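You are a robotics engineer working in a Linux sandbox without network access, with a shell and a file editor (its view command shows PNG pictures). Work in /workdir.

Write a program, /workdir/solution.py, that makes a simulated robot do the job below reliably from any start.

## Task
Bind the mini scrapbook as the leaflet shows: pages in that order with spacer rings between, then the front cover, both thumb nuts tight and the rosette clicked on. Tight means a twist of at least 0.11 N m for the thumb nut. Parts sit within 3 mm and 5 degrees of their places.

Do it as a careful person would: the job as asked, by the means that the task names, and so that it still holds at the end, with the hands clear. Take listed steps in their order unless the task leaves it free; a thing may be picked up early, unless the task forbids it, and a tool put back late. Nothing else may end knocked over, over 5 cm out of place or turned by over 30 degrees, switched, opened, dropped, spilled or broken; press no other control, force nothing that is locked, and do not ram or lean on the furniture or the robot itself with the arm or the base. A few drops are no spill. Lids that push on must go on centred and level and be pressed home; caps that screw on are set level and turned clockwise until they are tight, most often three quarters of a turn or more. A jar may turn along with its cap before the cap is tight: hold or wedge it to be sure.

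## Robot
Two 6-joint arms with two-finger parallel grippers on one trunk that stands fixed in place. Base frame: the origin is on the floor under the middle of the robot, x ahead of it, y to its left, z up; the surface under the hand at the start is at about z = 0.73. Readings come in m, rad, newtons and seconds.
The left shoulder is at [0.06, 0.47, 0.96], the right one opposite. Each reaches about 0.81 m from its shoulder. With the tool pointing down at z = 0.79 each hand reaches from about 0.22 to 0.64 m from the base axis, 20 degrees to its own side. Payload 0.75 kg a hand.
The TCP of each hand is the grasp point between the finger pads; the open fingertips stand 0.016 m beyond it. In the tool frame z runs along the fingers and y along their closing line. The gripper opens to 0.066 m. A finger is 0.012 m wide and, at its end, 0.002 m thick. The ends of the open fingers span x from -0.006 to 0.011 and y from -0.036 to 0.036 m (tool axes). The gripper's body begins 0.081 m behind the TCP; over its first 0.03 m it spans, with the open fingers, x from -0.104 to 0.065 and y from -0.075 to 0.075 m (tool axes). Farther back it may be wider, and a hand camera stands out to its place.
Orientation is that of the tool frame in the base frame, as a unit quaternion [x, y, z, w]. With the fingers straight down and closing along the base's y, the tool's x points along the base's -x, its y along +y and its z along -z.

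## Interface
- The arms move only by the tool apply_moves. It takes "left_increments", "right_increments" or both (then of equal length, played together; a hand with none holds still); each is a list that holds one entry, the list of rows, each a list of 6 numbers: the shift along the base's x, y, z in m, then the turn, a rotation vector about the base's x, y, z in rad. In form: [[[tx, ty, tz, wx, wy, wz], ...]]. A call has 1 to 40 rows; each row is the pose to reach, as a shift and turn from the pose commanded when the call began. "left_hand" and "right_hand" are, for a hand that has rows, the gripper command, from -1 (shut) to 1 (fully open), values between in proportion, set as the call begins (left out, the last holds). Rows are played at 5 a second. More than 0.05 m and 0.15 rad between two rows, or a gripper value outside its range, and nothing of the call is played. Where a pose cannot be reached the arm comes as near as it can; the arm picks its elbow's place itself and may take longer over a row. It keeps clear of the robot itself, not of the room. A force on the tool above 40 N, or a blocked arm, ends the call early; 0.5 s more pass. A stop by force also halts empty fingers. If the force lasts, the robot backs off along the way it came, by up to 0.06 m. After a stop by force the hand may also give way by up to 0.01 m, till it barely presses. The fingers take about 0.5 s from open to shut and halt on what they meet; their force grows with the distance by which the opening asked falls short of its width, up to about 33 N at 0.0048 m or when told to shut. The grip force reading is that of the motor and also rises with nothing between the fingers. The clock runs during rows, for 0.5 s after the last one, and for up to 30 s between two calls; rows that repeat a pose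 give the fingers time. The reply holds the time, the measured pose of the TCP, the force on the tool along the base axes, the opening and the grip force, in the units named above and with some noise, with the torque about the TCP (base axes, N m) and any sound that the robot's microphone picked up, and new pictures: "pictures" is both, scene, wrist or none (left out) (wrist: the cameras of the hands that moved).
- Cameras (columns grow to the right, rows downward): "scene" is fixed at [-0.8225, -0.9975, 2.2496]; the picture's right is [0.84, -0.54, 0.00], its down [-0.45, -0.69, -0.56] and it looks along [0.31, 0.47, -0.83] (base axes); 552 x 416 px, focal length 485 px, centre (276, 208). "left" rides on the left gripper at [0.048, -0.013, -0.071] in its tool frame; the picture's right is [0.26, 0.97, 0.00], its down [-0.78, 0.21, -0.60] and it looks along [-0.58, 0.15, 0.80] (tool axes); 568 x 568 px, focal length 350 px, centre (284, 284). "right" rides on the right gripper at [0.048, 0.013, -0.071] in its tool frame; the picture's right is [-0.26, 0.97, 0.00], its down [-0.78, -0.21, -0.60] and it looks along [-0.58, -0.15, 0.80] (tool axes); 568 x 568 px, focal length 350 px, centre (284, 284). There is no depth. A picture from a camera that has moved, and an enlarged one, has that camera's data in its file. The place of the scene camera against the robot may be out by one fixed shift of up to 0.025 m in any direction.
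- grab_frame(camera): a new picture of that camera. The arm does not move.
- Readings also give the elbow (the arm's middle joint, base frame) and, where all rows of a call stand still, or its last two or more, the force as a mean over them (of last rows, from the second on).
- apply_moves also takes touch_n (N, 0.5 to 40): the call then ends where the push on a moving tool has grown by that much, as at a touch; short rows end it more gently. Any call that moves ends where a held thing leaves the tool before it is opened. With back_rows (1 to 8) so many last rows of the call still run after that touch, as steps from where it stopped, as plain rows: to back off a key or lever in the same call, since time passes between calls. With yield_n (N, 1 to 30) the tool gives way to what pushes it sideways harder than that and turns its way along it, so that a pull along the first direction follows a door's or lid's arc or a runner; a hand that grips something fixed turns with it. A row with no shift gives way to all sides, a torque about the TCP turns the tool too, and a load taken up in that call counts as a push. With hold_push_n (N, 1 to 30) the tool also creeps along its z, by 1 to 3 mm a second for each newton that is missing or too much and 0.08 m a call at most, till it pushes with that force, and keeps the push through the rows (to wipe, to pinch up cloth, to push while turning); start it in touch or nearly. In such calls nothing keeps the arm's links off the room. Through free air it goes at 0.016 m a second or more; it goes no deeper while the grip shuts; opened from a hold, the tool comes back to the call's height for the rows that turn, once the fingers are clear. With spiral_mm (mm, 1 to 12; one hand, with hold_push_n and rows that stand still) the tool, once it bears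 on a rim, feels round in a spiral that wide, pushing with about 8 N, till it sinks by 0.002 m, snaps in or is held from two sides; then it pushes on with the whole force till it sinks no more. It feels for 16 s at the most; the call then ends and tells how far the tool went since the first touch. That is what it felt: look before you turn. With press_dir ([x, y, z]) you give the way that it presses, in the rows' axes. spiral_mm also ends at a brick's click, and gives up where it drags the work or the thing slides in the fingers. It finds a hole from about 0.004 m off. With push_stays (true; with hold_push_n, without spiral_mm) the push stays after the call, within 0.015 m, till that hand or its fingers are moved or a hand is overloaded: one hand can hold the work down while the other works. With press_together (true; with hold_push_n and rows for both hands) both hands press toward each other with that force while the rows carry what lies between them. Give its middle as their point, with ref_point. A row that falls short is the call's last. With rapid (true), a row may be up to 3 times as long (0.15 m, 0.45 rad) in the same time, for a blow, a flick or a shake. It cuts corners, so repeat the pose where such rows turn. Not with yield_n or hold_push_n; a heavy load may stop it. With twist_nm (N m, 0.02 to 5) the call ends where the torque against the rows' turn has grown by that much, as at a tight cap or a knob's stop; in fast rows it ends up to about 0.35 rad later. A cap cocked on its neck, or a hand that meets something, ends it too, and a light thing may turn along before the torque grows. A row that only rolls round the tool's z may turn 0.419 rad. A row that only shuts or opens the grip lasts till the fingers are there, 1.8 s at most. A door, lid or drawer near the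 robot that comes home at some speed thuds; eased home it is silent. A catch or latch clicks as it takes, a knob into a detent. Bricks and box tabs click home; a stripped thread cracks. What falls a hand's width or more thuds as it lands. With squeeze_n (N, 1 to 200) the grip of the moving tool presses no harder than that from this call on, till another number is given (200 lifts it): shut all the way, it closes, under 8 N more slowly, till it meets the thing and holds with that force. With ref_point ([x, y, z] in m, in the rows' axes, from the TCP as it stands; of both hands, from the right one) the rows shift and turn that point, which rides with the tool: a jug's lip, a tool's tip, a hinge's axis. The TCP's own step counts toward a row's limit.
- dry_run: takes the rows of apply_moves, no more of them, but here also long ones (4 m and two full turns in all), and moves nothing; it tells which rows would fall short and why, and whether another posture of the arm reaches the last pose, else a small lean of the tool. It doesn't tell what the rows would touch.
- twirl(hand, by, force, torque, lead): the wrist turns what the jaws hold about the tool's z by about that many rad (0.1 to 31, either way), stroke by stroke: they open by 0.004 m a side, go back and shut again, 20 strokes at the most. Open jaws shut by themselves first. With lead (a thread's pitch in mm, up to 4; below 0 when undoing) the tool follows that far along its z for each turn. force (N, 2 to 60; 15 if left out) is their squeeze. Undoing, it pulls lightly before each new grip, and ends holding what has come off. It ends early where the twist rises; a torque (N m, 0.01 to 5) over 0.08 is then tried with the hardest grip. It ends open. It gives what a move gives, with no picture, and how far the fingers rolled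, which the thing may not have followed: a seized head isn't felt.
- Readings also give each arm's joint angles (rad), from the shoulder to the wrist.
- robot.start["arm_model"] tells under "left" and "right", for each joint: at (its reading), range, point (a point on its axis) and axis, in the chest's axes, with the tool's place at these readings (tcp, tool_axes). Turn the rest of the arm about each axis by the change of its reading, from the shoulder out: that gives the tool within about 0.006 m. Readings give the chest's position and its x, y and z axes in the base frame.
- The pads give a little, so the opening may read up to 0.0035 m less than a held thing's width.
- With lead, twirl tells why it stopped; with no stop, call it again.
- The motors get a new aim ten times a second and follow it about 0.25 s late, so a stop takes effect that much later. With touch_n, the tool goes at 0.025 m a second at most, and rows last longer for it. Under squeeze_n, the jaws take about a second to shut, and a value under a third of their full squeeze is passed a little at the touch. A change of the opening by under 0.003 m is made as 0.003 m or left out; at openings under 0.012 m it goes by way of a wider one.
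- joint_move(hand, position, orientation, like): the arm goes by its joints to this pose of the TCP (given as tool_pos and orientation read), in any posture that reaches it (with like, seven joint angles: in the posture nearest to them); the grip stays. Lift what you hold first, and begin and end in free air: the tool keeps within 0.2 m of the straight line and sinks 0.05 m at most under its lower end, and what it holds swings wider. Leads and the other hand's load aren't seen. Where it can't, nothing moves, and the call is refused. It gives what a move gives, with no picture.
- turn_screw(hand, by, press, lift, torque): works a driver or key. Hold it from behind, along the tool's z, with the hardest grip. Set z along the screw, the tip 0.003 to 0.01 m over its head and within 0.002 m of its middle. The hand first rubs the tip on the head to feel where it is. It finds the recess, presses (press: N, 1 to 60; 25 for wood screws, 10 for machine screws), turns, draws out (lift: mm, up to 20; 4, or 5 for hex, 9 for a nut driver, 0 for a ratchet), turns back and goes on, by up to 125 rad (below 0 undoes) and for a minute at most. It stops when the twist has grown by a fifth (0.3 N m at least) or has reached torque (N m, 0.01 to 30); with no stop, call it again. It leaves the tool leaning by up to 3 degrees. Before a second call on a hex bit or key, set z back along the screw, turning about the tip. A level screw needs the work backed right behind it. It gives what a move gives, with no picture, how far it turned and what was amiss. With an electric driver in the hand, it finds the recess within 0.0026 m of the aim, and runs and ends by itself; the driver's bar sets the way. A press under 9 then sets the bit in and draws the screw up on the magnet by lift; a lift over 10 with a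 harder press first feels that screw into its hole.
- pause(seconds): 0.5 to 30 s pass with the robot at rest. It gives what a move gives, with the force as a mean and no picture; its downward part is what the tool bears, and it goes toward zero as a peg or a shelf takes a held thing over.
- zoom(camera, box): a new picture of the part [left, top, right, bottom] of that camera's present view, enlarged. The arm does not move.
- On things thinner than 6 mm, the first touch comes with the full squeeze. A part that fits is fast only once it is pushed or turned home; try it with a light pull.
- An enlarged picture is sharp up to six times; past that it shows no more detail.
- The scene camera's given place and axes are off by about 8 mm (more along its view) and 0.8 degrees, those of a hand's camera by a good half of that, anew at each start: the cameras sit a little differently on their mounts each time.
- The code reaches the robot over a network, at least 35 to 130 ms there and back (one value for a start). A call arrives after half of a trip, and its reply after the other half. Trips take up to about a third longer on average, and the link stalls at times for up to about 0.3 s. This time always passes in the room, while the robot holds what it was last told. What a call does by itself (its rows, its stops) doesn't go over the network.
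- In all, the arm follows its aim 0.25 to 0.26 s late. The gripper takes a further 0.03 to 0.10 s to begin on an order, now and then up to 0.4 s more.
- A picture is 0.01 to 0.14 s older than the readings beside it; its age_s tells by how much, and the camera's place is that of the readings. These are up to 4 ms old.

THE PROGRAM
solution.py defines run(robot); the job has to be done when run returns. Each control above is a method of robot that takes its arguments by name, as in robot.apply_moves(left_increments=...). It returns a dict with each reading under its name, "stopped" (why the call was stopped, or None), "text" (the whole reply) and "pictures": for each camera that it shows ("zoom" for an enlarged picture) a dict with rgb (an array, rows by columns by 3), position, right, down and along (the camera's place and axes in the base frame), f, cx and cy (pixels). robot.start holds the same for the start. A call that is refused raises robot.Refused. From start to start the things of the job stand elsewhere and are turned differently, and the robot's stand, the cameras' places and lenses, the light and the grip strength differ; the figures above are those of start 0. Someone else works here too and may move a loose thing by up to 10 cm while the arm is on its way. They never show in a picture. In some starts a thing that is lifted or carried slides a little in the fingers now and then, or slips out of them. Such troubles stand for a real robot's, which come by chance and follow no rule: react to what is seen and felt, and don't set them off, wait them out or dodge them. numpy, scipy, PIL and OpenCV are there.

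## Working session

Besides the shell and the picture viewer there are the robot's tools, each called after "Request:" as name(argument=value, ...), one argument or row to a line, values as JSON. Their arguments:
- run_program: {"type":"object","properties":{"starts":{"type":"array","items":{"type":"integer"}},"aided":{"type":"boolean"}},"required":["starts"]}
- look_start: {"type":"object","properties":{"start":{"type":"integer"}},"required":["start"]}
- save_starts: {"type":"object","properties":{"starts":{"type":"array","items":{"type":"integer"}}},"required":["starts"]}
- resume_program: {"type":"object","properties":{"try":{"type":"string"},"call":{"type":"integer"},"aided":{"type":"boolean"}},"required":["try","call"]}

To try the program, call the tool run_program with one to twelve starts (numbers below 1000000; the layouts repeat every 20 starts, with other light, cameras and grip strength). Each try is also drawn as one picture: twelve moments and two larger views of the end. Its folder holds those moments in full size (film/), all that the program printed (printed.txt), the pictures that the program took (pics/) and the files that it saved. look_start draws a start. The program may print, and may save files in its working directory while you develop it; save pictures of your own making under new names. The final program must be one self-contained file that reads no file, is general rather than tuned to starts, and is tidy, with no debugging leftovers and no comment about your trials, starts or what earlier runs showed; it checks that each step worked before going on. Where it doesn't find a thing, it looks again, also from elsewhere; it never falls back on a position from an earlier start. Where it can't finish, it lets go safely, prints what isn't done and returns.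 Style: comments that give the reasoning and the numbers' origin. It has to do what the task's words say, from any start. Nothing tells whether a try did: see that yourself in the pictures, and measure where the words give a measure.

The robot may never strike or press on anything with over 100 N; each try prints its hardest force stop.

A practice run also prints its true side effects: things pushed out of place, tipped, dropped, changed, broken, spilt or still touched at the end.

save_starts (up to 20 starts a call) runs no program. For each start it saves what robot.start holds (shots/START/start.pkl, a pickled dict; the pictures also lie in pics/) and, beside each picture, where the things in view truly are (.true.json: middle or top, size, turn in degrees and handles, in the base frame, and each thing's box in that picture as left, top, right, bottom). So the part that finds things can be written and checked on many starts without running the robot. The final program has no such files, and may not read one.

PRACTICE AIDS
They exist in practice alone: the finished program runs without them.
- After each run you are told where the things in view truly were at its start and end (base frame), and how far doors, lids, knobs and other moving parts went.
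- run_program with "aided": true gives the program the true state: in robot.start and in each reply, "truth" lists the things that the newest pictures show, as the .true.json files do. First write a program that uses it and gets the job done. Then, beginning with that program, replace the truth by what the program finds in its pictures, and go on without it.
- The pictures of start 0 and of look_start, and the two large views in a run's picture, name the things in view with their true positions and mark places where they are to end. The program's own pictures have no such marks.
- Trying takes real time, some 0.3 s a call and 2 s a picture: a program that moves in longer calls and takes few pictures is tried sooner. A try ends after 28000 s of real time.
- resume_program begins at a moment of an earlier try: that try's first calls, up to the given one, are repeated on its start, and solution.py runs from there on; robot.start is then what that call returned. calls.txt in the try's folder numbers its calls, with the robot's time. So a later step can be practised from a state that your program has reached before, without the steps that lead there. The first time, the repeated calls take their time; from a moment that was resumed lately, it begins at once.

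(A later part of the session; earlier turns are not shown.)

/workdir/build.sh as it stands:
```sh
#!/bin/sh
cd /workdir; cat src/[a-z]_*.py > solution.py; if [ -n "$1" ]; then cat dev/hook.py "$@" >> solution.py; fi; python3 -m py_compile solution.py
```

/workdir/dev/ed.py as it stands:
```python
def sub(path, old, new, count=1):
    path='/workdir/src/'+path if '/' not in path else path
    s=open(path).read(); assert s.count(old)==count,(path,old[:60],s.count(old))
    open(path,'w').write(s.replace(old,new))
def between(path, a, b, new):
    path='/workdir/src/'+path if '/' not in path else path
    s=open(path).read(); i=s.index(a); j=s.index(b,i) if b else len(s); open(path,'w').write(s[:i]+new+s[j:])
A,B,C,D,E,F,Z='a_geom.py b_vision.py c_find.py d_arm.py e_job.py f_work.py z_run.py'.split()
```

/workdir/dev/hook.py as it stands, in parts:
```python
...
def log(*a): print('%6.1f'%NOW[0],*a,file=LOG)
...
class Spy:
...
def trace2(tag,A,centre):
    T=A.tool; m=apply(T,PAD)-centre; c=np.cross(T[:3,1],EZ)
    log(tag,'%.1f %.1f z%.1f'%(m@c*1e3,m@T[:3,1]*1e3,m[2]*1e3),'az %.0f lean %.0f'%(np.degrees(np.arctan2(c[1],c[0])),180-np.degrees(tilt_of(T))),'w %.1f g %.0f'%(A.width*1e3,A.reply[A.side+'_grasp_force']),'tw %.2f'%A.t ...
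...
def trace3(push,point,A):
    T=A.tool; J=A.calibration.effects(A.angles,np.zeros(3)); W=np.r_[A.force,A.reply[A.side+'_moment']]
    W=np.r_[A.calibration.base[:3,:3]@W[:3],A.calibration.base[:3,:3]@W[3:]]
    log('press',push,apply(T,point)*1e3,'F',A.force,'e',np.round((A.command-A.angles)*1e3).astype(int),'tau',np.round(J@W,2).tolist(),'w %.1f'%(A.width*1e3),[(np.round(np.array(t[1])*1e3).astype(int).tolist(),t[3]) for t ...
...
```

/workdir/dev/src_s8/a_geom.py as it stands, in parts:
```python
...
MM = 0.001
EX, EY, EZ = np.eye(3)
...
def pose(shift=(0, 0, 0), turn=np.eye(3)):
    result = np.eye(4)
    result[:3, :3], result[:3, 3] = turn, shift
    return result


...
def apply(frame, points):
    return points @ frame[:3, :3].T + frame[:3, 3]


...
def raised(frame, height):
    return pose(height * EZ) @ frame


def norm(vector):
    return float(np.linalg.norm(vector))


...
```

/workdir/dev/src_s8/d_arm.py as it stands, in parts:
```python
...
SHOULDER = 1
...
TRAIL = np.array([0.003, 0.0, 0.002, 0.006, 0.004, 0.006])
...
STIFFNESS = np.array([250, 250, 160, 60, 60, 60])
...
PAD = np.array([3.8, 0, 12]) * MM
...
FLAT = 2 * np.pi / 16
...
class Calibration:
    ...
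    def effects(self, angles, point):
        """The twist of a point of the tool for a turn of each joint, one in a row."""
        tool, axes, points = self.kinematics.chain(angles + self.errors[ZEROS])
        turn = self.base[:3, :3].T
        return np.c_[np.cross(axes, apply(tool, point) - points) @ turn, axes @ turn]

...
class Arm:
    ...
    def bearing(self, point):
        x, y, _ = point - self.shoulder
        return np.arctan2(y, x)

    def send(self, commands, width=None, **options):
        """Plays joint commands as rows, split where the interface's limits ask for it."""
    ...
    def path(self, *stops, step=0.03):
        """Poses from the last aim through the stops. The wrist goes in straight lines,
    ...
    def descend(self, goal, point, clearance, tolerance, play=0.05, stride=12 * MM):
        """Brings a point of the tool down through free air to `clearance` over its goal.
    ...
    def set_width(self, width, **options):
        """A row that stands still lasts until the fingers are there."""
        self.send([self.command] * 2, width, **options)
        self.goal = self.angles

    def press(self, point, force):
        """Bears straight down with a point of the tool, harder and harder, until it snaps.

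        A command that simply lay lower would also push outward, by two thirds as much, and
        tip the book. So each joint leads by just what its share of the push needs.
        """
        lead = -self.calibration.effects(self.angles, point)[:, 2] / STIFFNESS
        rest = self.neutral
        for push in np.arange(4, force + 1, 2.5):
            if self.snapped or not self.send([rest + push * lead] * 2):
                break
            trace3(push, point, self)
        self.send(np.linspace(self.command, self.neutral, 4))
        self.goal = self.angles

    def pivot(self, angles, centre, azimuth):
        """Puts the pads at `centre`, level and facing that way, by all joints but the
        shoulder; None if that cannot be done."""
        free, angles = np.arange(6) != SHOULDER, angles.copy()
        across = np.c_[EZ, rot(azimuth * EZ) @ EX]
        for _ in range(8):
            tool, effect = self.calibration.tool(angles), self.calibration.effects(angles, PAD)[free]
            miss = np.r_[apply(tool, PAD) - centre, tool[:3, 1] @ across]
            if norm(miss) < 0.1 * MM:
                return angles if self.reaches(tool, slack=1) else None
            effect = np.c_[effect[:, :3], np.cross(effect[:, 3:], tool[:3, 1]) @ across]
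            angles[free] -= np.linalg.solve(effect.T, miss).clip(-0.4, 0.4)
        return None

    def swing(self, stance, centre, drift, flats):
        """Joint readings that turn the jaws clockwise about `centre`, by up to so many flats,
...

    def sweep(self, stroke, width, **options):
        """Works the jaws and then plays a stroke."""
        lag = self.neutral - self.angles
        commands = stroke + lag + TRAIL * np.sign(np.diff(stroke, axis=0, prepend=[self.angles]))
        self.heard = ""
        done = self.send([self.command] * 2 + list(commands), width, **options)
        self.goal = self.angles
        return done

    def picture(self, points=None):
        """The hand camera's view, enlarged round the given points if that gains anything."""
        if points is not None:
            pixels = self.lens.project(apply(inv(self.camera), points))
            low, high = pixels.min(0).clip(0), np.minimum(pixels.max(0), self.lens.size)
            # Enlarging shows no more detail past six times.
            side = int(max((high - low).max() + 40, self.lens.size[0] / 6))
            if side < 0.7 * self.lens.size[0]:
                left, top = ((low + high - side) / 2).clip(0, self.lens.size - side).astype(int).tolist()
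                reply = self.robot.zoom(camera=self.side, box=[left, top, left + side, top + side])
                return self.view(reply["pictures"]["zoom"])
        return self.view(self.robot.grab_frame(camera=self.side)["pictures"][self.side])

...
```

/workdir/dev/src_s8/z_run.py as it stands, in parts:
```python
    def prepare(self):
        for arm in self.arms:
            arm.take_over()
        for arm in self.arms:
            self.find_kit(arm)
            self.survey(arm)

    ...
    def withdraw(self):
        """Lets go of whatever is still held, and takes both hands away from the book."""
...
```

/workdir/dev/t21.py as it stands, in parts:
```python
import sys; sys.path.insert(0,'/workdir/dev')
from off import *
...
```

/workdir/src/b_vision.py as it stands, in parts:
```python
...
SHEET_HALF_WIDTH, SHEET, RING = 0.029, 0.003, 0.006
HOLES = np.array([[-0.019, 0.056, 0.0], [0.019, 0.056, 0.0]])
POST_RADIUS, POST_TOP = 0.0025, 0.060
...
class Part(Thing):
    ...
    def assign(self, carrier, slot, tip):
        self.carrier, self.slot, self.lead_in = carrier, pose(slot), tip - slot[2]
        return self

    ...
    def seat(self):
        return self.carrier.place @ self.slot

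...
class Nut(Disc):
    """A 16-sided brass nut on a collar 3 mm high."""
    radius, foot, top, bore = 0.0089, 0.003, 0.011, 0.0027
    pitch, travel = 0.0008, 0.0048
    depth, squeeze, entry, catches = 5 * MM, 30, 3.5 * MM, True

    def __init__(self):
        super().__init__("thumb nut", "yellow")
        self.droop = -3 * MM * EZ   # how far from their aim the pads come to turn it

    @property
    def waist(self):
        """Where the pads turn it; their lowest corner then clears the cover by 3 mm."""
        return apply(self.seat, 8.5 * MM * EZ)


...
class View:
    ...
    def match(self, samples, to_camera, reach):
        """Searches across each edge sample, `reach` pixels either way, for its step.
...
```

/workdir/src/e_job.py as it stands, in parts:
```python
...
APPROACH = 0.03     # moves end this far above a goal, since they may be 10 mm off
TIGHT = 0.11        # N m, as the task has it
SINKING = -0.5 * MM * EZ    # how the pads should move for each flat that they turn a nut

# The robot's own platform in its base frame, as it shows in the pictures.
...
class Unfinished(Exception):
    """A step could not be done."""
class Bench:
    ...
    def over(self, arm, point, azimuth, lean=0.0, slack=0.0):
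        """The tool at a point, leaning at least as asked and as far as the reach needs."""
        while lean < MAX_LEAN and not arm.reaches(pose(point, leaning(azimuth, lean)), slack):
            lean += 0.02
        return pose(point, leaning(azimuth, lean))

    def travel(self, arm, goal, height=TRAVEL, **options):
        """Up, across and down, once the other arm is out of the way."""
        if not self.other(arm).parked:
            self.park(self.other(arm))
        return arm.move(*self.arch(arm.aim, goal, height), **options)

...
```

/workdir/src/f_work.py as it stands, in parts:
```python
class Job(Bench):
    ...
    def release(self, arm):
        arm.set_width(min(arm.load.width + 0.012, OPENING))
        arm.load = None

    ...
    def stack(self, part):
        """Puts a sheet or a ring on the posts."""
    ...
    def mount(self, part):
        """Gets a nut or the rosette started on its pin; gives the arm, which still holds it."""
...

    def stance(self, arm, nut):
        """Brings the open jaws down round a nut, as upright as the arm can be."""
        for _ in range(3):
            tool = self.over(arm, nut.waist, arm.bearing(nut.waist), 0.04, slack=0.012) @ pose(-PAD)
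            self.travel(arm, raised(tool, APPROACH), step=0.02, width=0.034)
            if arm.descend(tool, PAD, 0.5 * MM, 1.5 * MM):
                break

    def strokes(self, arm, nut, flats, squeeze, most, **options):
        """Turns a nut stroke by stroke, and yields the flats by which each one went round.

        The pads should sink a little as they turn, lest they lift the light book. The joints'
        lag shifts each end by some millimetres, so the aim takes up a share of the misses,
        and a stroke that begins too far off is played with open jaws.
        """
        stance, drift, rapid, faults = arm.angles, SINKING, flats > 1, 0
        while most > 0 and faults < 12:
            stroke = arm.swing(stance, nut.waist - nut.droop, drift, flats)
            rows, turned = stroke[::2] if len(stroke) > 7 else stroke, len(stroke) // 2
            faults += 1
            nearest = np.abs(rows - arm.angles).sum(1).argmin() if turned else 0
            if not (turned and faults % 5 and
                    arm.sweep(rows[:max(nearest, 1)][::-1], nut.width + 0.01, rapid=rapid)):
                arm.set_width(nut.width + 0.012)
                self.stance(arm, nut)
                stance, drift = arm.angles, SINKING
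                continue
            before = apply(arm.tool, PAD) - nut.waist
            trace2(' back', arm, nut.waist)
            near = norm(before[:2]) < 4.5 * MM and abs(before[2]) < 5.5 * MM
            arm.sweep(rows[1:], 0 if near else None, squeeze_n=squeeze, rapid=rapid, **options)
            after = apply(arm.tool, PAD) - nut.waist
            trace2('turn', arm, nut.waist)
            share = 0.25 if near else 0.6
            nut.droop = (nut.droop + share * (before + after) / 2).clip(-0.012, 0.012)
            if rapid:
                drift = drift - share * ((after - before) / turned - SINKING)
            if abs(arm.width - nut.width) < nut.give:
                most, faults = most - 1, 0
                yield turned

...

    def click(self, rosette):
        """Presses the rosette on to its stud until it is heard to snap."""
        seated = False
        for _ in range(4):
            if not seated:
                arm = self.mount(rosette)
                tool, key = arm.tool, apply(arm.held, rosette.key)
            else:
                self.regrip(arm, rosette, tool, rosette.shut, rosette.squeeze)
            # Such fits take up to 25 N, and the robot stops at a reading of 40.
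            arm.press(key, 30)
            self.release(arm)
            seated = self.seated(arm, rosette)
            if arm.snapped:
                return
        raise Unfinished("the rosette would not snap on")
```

```bash
cd /workdir && cat > /tmp/e.py <<'E'
import sys; sys.path.insert(0,'/workdir/dev')
from ed import *
between(F,'    def stance(','    def click(','''    def stance(self, arm, nut):
        """Brings the open jaws down round a nut, as upright as the arm can be."""
        for _ in range(3):
            tool = self.over(arm, nut.waist, arm.bearing(nut.waist), 0.04, slack=0.012) @ pose(-PAD)
            self.travel(arm, raised(tool, APPROACH), step=0.02, width=0.034)
            if arm.descend(tool, PAD, 0.5 * MM, 1.5 * MM):
                break
        nut.stance = arm.angles

    def stroke(self, arm, nut, flats, **options):
        """Turns a nut by up to so many flats and gives how many; 0 if it cannot be gripped.

        The hand's height wavers by 4 mm, and pads that slid with it would ratchet the light
        book out of the jig. So they grip hard and bear down. The joints' lag shifts both
        ends of a stroke, so the aim takes up a share of the misses, and a stroke that begins
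        too far off is played with open jaws.
        """
        for attempt in range(1, 10):
            stroke = arm.swing(nut.stance, nut.waist - nut.droop, nut.drift, flats)
            rows, turned = stroke[::2] if len(stroke) > 7 else stroke, len(stroke) // 2
            nearest = np.abs(rows - arm.angles).sum(1).argmin() if turned else 0
            if not (turned and attempt % 5 and
                    arm.sweep(rows[:max(nearest, 1)][::-1], nut.width + 0.01, rapid=True)):
                arm.set_width(nut.width + 0.012)
                self.stance(arm, nut)
                continue
            before = apply(arm.tool, PAD) - nut.waist
            trace2(' back', arm, nut.waist)
            near = norm(before[:2]) < 3.5 * MM and abs(before[2]) < 5 * MM
            whole = arm.sweep(rows[1:], 0 if near else None, 8 * near, squeeze_n=60, **options)
            after = apply(arm.tool, PAD) - nut.waist
            trace2('turn', arm, nut.waist)
            share = 0.3 if near else 0.6
            nut.droop = (nut.droop + share * (before + after) / 2).clip(-0.012, 0.012)
            if whole and turned > 2:
                nut.drift = (nut.drift - share * (after - before) * (1, 1, 0) / turned).clip(-2 * MM, 2 * MM)
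            if abs(arm.width - nut.width) < nut.give:
                return turned
        return 0

    def run_down(self, arm, nut):
        """Quick long strokes to half a turn short of the seat."""
        flats = round((nut.travel / nut.pitch - 0.5) * 2 * np.pi / FLAT)
        while flats > 0:
            flats -= self.stroke(arm, nut, min(flats, 6), rapid=True) or flats

    def tighten(self, arm, nut):
        """Slow strokes: first until the seat is felt, then three short ones past 0.11 N m.

        A weak hand's pads slip at 0.16 N m, too early for the stop that allows for the
        joints' friction, so the plain reading at a stroke's end counts as well.
        """
        for twist, flats, needed, most in ((0.06, 3, 1, 10), (0.13, 1, 3, 8)):
            for _ in range(most):
                if not self.stroke(arm, nut, flats, twist_nm=twist):
                    return False
                needed -= "torque grew" in arm.heard or arm.twist > TIGHT
                if not needed:
                    break
            else:
                return False
        return True

    def screw(self, nut):
        """Puts a nut on its post and makes it tight."""
        arm, seated = self.nearest(nut.waist), None
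        for _ in range(4):
            if seated is None:
                self.release(self.mount(nut))
                nut.place = raised(nut.seat, nut.travel)
            self.stance(arm, nut)
            if seated is None:
                self.run_down(arm, nut)
            tight = self.tighten(arm, nut)
            arm.set_width(nut.width + 0.012)
            seated = self.seated(arm, nut)
            if tight and seated:
                return
        raise Unfinished("a thumb nut would not come tight")

''')
between(D,'    def press(','    def pivot(','''    def pushing(self, angles, point):
        """How far each joint's command must lead it for one newton straight down. A command
        that simply lay lower would also push outward, by two thirds as much, and tip the book."""
        return -self.calibration.effects(angles, point)[:, 2] / STIFFNESS

    def press(self, point, force):
        """Bears down with a point of the tool, harder and harder, until something snaps."""
        lead, rest = self.pushing(self.angles, point), self.neutral
        for push in np.arange(4, force + 1, 2.5):
            if self.snapped or not self.send([rest + push * lead] * 2):
                break
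            trace3(push, point, self)
        self.send(np.linspace(self.command, self.neutral, 4))
        self.goal = self.angles

''')
between(D,'    def sweep(','    def picture(','''    def sweep(self, stroke, width, push=0, **options):
        """Works the jaws and then plays a stroke, bearing down with `push` newtons."""
        lead = push * np.array([self.pushing(angles, PAD) for angles in stroke])
        lead[:, SHOULDER] *= 0.4    # its friction bears the rest, and it stays put
        lag = self.neutral - self.angles + TRAIL * np.sign(np.diff(stroke, axis=0, prepend=[self.angles]))
        self.heard = ""
        # Opening jaws first give up the last stroke's push, or the hand would drop.
        done = self.send([self.command if push else self.neutral] * 2 + list(stroke + lag + lead),
                         width, **options)
        self.goal = self.angles
        return done

''')
sub(E,'''SINKING = -0.5 * MM * EZ    # how the pads should move for each flat that they turn a nut
''','')
sub(B,'''        self.droop = -3 * MM * EZ   # how far from their aim the pads come to turn it
''','''        self.stance = None          # the arm's joints with the open jaws round it
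        self.droop = np.zeros(3)    # how far from their aim the pads come to turn it
        self.drift = np.zeros(3)    # how their aim must move for each flat, for them not to
''')
sub(B,'''    pitch, travel = 0.0008, 0.0048
''','''    pitch, travel = 0.0008, 0.0048
    give = 3.3 * MM     # the collar reads 4.5 mm less than the flats
''')
E
python3 /tmp/e.py
cat > dev/x12.py <<'E'
def run(robot):
    robot=Spy(robot,2400); job=Job(robot); k=-1
    try:
        job.prepare()
        cover=job.sheets[-1]; job.stack(cover.assign(job.back,SHEET*EZ,POST_TOP))
        for nut,hole in zip(job.nuts,HOLES[::-1]): job.screw(nut.assign(job.back,hole+.051*EZ,POST_TOP))
    except Exception: log(traceback.format_exc()); print(traceback.format_exc()[-200:])
    job.withdraw()
E
cat > dev/lift.py <<'E'
import re,sys,ast,numpy as np
for run in sys.argv[1:]:
    cur=None; out=[]
    for l in open(f'/workdir/runs/{run}/log.txt'):
        if '> screw' in l: cur=[]; out.append(cur)
        m=re.match(r'\s*([\d.]+)\s+(back|turn) (\S+) (\S+) z(\S+) az (\S+) lean (\S+) w (\S+) g (\S+) tw (\S+) e \[(.*?)\] (\[.*\])',l)
        if m and cur is not None: cur.append((m[2],*map(float,m.groups()[2:10]),[int(x) for x in m[11].split()],ast.literal_eval(m[12])))
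    for cur in out:
        L=[];K=[];K0=[];T=[];dry=0;bad=0;Z=[]
        for a,b in zip(cur,cur[1:]):
            if a[0]=='back' and b[0]=='turn' and a[-1] and len(a[-1])==len(b[-1]):
                if b[6]>20: dry+=1; continue
                bad+=b[6]<14.5
                k=int(np.argmax([abs((p[3]-q[3]+180)%360-180) for p,q in zip(a[-1],b[-1])]))
                L.append(b[-1][k][2]-a[-1][k][2]); K.append(b[-1][k][4] or 0); K0.append(a[-1][k][4] or 0); Z.append(a[3]); T.append(((a[-1][k][3]-b[-1][k][3])%360,a[4]-b[4],b[5]))
        f=lambda L:''.join(str(min(max(int(x),0),9)) for x in L).replace('0','.')
        if L: print(run[4:],'n',len(L),'dry',dry,'bad',bad,'lean %.0f'%np.median([t[2] for t in T]),'got %.0f/%.0f'%(np.median([t[0] for t in T]),np.median([t[1] for t in T])),'z %.1f+-%.1f'%(np.mean(Z),np.std(Z)),'end',b[-1][k],'\n   lift',f(L),'tilt',f(K),'open',f(K0))
E
./build.sh dev/x12.py && python3 -c "import solution"
```

```text
(no output)
```

Request:
run_program(
  starts=[6,15,9,35,0,1],
  aided=true,
)

```text
start 6: the program ran to its end; ended at 504 s after 308 calls; force stops 0; side effects: none; picture: runs/034_start6/film.png
truly, at the start (base frame, m): photo page middle [0.483, -0.27, 0.759], turned -90.0 degrees; spacer ring middle [0.383, 0.25, 0.757], turned -90.0 degrees; spacer ring middle [0.383, -0.39, 0.757], turned -90.0 degrees; photo page middle [0.583, 0.12, 0.759], turned -90.0 degrees; spacer ring middle [0.433, -0.39, 0.757], turned -90.0 degrees; photo page middle [0.383, -0.27, 0.759], turned -90.0 degrees; spacer ring middle [0.483, -0.39, 0.757], turned -90.0 degrees; photo page middle [0.383, 0.12, 0.759], turned -90.0 degrees; spacer ring middle [0.533, 0.25, 0.757], turned -90.0 degrees; spacer ring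 middle [0.533, -0.39, 0.757], turned -90.0 degrees; photo page middle [0.583, -0.27, 0.759], turned -90.0 degrees; spacer ring middle [0.583, 0.25, 0.757], turned -90.0 degrees; spacer ring middle [0.583, -0.39, 0.757], turned -90.0 degrees; front cover middle [0.483, 0.12, 0.758], turned -90.0 degrees; thumb nut middle [0.391, 0.008, 0.753], turned 1.0 degrees; thumb nut middle [0.408, -0.065, 0.753], turned 90.0 degrees
truly, at the end (base frame, m): photo page middle [0.483, -0.27, 0.759], turned -90.0 degrees; spacer ring middle [0.383, -0.39, 0.757], turned -90.0 degrees; photo page middle [0.583, 0.12, 0.759], turned -90.0 degrees; spacer ring middle [0.433, -0.39, 0.757], turned -90.0 degrees; photo page middle [0.383, -0.27, 0.759], turned -90.0 degrees; spacer ring middle [0.483, -0.39, 0.757], turned -90.0 degrees; photo page middle [0.383, 0.12, 0.759], turned -90.0 degrees; spacer ring middle [0.533, -0.39, 0.757], turned -90.0 degrees; photo page middle [0.583, -0.27, 0.759], turned -90.0 degrees; spacer ring middle [0.583, -0.39, 0.757], turned -90.0 degrees; front cover middle [0.528, -0.075, 0.754], turned -91.0 degrees; thumb nut middle [0.51, -0.019, 0.804], turned -6.0 degrees; thumb nut middle [0.548, -0.02, 0.804], turned 87.0 degrees; snap rosette middle [0.408, -0.132, 0.757], turned 90.0 degrees; binding board middle [0.483, -0.07, 0.744], turned -90.0 degrees; back cover middle [0.528, -0.075, 0.778], turned -91.0 degrees

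start 15: the program ran to its end; ended at 536 s after 325 calls; force stops 0; side effects: none; picture: runs/034_start15/film.png
truly, at the start (base frame, m): photo page middle [0.483, -0.219, 0.759], turned -90.0 degrees; spacer ring middle [0.383, 0.3, 0.757], turned -90.0 degrees; spacer ring middle [0.383, -0.34, 0.757], turned -90.0 degrees; photo page middle [0.583, 0.171, 0.759], turned -90.0 degrees; spacer ring middle [0.433, 0.3, 0.757], turned -90.0 degrees; spacer ring middle [0.433, -0.34, 0.757], turned -90.0 degrees; photo page middle [0.383, -0.219, 0.759], turned -90.0 degrees; spacer ring middle [0.483, -0.34, 0.757], turned -90.0 degrees; photo page middle [0.383, 0.171, 0.759], turned -90.0 degrees; spacer ring middle [0.533, -0.34, 0.757], turned -90.0 degrees; photo page middle [0.583, -0.219, 0.759], turned -90.0 degrees; spacer ring middle [0.583, -0.34, 0.757], turned -90.0 degrees; front cover middle [0.483, 0.17, 0.758], turned -90.0 degrees; thumb nut middle [0.408, 0.045, 0.753], turned 90.0 degrees; thumb nut middle [0.408, -0.015, 0.753], turned 90.0 degrees; snap rosette middle [0.392, -0.086, 0.757], turned -152.0 degrees
truly, at the end (base frame, m): photo page middle [0.483, -0.219, 0.759], turned -90.0 degrees; spacer ring middle [0.383, -0.34, 0.757], turned -90.0 degrees; photo page middle [0.583, 0.171, 0.759], turned -90.0 degrees; spacer ring middle [0.433, -0.34, 0.757], turned -90.0 degrees; photo page middle [0.383, -0.219, 0.759], turned -90.0 degrees; spacer ring middle [0.483, -0.34, 0.757], turned -90.0 degrees; photo page middle [0.383, 0.171, 0.759], turned -90.0 degrees; spacer ring middle [0.533, -0.34, 0.757], turned -90.0 degrees; photo page middle [0.583, -0.219, 0.759], turned -90.0 degrees; spacer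 ring middle [0.583, -0.34, 0.757], turned -90.0 degrees; front cover middle [0.528, -0.025, 0.754], turned -89.0 degrees; thumb nut middle [0.546, 0.032, 0.804], turned 94.0 degrees; thumb nut middle [0.508, 0.031, 0.804], turned 96.0 degrees; binding board middle [0.483, -0.02, 0.744], turned -90.0 degrees; back cover middle [0.528, -0.025, 0.778], turned -89.0 degrees

start 9: the program ran to its end; ended at 584 s after 355 calls; force stops 0; side effects: none; picture: runs/034_start9/film.png
truly, at the start (base frame, m): photo page middle [0.483, -0.269, 0.759], turned -90.0 degrees; spacer ring middle [0.383, 0.25, 0.757], turned -90.0 degrees; spacer ring middle [0.383, -0.39, 0.757], turned -90.0 degrees; photo page middle [0.583, 0.121, 0.759], turned -90.0 degrees; spacer ring middle [0.433, 0.25, 0.757], turned -90.0 degrees; spacer ring middle [0.433, -0.39, 0.757], turned -90.0 degrees; photo page middle [0.383, -0.269, 0.759], turned -90.0 degrees; spacer ring middle [0.483, -0.39, 0.757], turned -90.0 degrees; photo page middle [0.383, 0.121, 0.759], turned -90.0 degrees; spacer ring middle [0.533, 0.25, 0.757], turned -90.0 degrees; spacer ring middle [0.533, -0.39, 0.757], turned -90.0 degrees; photo page middle [0.583, -0.269, 0.759], turned -90.0 degrees; spacer ring middle [0.583, 0.25, 0.757], turned -90.0 degrees; spacer ring middle [0.583, -0.39, 0.757], turned -90.0 degrees; front cover middle [0.483, 0.12, 0.758], turned -90.0 degrees; thumb nut middle [0.408, -0.005, 0.753], turned 90.0 degrees
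truly, at the end (base frame, m): photo page middle [0.483, -0.27, 0.759], turned -90.0 degrees; spacer ring middle [0.383, -0.39, 0.757], turned -90.0 degrees; photo page middle [0.583, 0.12, 0.759], turned -90.0 degrees; spacer ring middle [0.433, -0.39, 0.757], turned -90.0 degrees; photo page middle [0.383, -0.27, 0.759], turned -90.0 degrees; spacer ring middle [0.483, -0.39, 0.757], turned -90.0 degrees; photo page middle [0.383, 0.12, 0.759], turned -90.0 degrees; spacer ring middle [0.533, -0.39, 0.757], turned -90.0 degrees; photo page middle [0.583, -0.27, 0.759], turned -90.0 degrees; spacer ring middle [0.583, -0.39, 0.757], turned -90.0 degrees; front cover middle [0.527, -0.075, 0.754], turned -91.0 degrees; thumb nut middle [0.547, -0.019, 0.804], turned 83.0 degrees; thumb nut middle [0.509, -0.019, 0.804], turned 165.0 degrees; binding board middle [0.483, -0.07, 0.744], turned -90.0 degrees; back cover middle [0.527, -0.075, 0.778], turned -91.0 degrees

start 35: the program ran to its end; ended at 555 s after 327 calls; force stops 0; side effects: none; picture: runs/034_start35/film.png
truly, at the start (base frame, m): photo page middle [0.483, -0.22, 0.759], turned -90.0 degrees; spacer ring middle [0.383, 0.3, 0.757], turned -90.0 degrees; spacer ring middle [0.383, -0.34, 0.757], turned -90.0 degrees; photo page middle [0.583, 0.17, 0.759], turned -90.0 degrees; spacer ring middle [0.433, 0.3, 0.757], turned -90.0 degrees; photo page middle [0.383, -0.22, 0.759], turned -90.0 degrees; spacer ring middle [0.483, -0.34, 0.757], turned -90.0 degrees; photo page middle [0.383, 0.17, 0.759], turned -90.0 degrees; spacer ring middle [0.533, -0.34, 0.757], turned -90.0 degrees; photo page middle [0.583, -0.22, 0.759], turned -90.0 degrees; spacer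 ring middle [0.583, -0.34, 0.757], turned -90.0 degrees; front cover middle [0.483, 0.17, 0.758], turned -90.0 degrees; thumb nut middle [0.408, 0.045, 0.753], turned 90.0 degrees; thumb nut middle [0.408, -0.015, 0.753], turned 90.0 degrees; snap rosette middle [0.392, -0.086, 0.757], turned -152.0 degrees; binding board middle [0.483, -0.02, 0.744], turned -90.0 degrees
truly, at the end (base frame, m): photo page middle [0.483, -0.219, 0.759], turned -90.0 degrees; spacer ring middle [0.383, -0.34, 0.757], turned -90.0 degrees; photo page middle [0.583, 0.171, 0.759], turned -90.0 degrees; spacer ring middle [0.433, -0.34, 0.757], turned -90.0 degrees; photo page middle [0.383, -0.219, 0.759], turned -90.0 degrees; spacer ring middle [0.483, -0.34, 0.757], turned -90.0 degrees; photo page middle [0.383, 0.171, 0.759], turned -90.0 degrees; spacer ring middle [0.533, -0.34, 0.757], turned -90.0 degrees; photo page middle [0.583, -0.219, 0.759], turned -90.0 degrees; spacer ring middle [0.583, -0.34, 0.757], turned -90.0 degrees; front cover middle [0.528, -0.025, 0.754], turned -91.0 degrees; thumb nut middle [0.509, 0.032, 0.804], turned 91.0 degrees; thumb nut middle [0.547, 0.031, 0.804], turned 100.0 degrees; binding board middle [0.483, -0.02, 0.744], turned -90.0 degrees; back cover middle [0.528, -0.025, 0.778], turned -91.0 degrees

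start 0: the program ran to its end; ended at 429 s after 268 calls; force stops 0; side effects: none; picture: runs/034_start0/film.png
truly, at the start (base frame, m): photo page middle [0.433, -0.22, 0.759], turned -90.0 degrees; spacer ring middle [0.333, 0.3, 0.757], turned -90.0 degrees; spacer ring middle [0.333, -0.34, 0.757], turned -90.0 degrees; photo page middle [0.533, 0.17, 0.759], turned -90.0 degrees; spacer ring middle [0.383, 0.3, 0.757], turned -90.0 degrees; spacer ring middle [0.383, -0.34, 0.757], turned -90.0 degrees; photo page middle [0.333, -0.22, 0.759], turned -90.0 degrees; spacer ring middle [0.433, -0.34, 0.757], turned -90.0 degrees; photo page middle [0.333, 0.17, 0.759], turned -90.0 degrees; spacer ring middle [0.483, -0.34, 0.757], turned -90.0 degrees; photo page middle [0.533, -0.22, 0.759], turned -90.0 degrees; spacer ring middle [0.533, -0.34, 0.757], turned -90.0 degrees; front cover middle [0.433, 0.17, 0.758], turned -90.0 degrees; thumb nut middle [0.358, 0.045, 0.753], turned 90.0 degrees; thumb nut middle [0.34, -0.013, 0.753], turned 114.0 degrees; snap rosette middle [0.358, -0.082, 0.757], turned 90.0 degrees
truly, at the end (base frame, m): photo page middle [0.433, -0.219, 0.759], turned -90.0 degrees; spacer ring middle [0.333, -0.34, 0.757], turned -90.0 degrees; photo page middle [0.533, 0.171, 0.759], turned -90.0 degrees; spacer ring middle [0.383, -0.34, 0.757], turned -90.0 degrees; photo page middle [0.333, -0.219, 0.759], turned -90.0 degrees; spacer ring middle [0.433, -0.34, 0.757], turned -90.0 degrees; photo page middle [0.333, 0.171, 0.759], turned -90.0 degrees; spacer ring middle [0.483, -0.34, 0.757], turned -90.0 degrees; photo page middle [0.533, -0.219, 0.759], turned -90.0 degrees; spacer ring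 middle [0.533, -0.34, 0.757], turned -90.0 degrees; front cover middle [0.478, -0.025, 0.754], turned -91.0 degrees; thumb nut middle [0.46, 0.031, 0.804], turned 99.0 degrees; thumb nut middle [0.498, 0.031, 0.804], turned 121.0 degrees; snap rosette middle [0.358, -0.082, 0.757], turned 90.0 degrees; binding board middle [0.433, -0.02, 0.744], turned -90.0 degrees; back cover middle [0.478, -0.025, 0.778], turned -91.0 degrees

start 1: the program ran to its end; ended at 554 s after 347 calls; force stops 0; side effects: none; picture: runs/034_start1/film.png
truly, at the start (base frame, m): photo page middle [0.383, -0.27, 0.759], turned -90.0 degrees; spacer ring middle [0.283, -0.39, 0.757], turned -90.0 degrees; photo page middle [0.483, 0.12, 0.759], turned -90.0 degrees; spacer ring middle [0.333, -0.39, 0.757], turned -90.0 degrees; photo page middle [0.283, -0.27, 0.759], turned -90.0 degrees; spacer ring middle [0.383, 0.25, 0.757], turned -90.0 degrees; spacer ring middle [0.383, -0.39, 0.757], turned -90.0 degrees; photo page middle [0.283, 0.12, 0.759], turned -90.0 degrees; spacer ring middle [0.433, 0.25, 0.757], turned -90.0 degrees; spacer ring middle [0.433, -0.39, 0.757], turned -90.0 degrees; photo page middle [0.483, -0.27, 0.759], turned -90.0 degrees; spacer ring middle [0.483, -0.39, 0.757], turned -90.0 degrees; front cover middle [0.383, 0.12, 0.758], turned -90.0 degrees; thumb nut middle [0.308, -0.005, 0.753], turned 90.0 degrees; snap rosette middle [0.29, -0.14, 0.757], turned -81.0 degrees; back cover middle [0.428, -0.075, 0.778], turned -90.0 degrees
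truly, at the end (base frame, m): photo page middle [0.383, -0.27, 0.759], turned -90.0 degrees; spacer ring middle [0.283, -0.39, 0.757], turned -90.0 degrees; photo page middle [0.483, 0.12, 0.759], turned -90.0 degrees; spacer ring middle [0.333, -0.39, 0.757], turned -90.0 degrees; photo page middle [0.283, -0.27, 0.759], turned -90.0 degrees; spacer ring middle [0.383, -0.39, 0.757], turned -90.0 degrees; photo page middle [0.283, 0.12, 0.759], turned -90.0 degrees; spacer ring middle [0.433, -0.39, 0.757], turned -90.0 degrees; photo page middle [0.483, -0.27, 0.759], turned -90.0 degrees; spacer ring middle [0.483, -0.39, 0.757], turned -90.0 degrees; front cover middle [0.428, -0.075, 0.754], turned -91.0 degrees; thumb nut middle [0.448, -0.019, 0.804], turned 61.0 degrees; thumb nut middle [0.41, -0.019, 0.804], turned 60.0 degrees; snap rosette middle [0.29, -0.14, 0.757], turned -81.0 degrees; binding board middle [0.383, -0.07, 0.744], turned -90.0 degrees; back cover middle [0.428, -0.075, 0.778], turned -91.0 degrees
                                     ~^^^^^^^^^^^^^
  File "solution.py", line 1685, in screw
    raise Unfinished("a thumb nut would not come tight")
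sol.Unfinished: a thumb nut would not come tight
```

```bash
cd /workdir && ls src dev runs | head -120
```

```text
dev:
G.pkl
a.png
b.png
ba.py
ba2.py
ba3.py
base.py
brief.sh
ed.py
fing.py
fing2.py
hook.py
kin.py
lift.py
m0.png
m1.png
m2.png
m3.png
m4.png
montage.py
o.txt
off.py
poses0.pkl
poses10.pkl
poses6.pkl
sheet.py
src_old
src_s5
src_s6
src_s8
t1.py
t10.py
t11.py
t12.py
t13.py
t14.py
t15.py
t16.py
t17.py
t18.py
t19.py
t2.py
t20.py
t21.py
t3.py
t4.py
t5.py
t6.py
t7.py
t8.py
t9.py
true0.pkl
true10.pkl
true6.pkl
v0.py
v1.py
views.py
x1.py
x10.py
x11.py
x12.py
x2.py
x3.py
x4.py
x5.py
x6.py
x7.py
x8.py
x9.py

runs:
002_start1
003_start0
004_start0
005_start0
005_start10
005_start6
006_start0
007_start0
008_start0
009_start0
010_start0
011_start0
012_start0
013_start0
014_start0
015_start0
016_start0
017_start0
018_start0
019_start0
020_start0
021_start0
022_start0
023_start0
024_start0
024_start1
024_start6
025_start0
025_start2
025_start6
026_start0
026_start1
026_start15
026_start6
027_start0
027_start1
027_start15
027_start6
028_start0
028_start1
028_start15
028_start6
029_start0
029_start1
029_start15
029_start6
030_start10
030_start15
```

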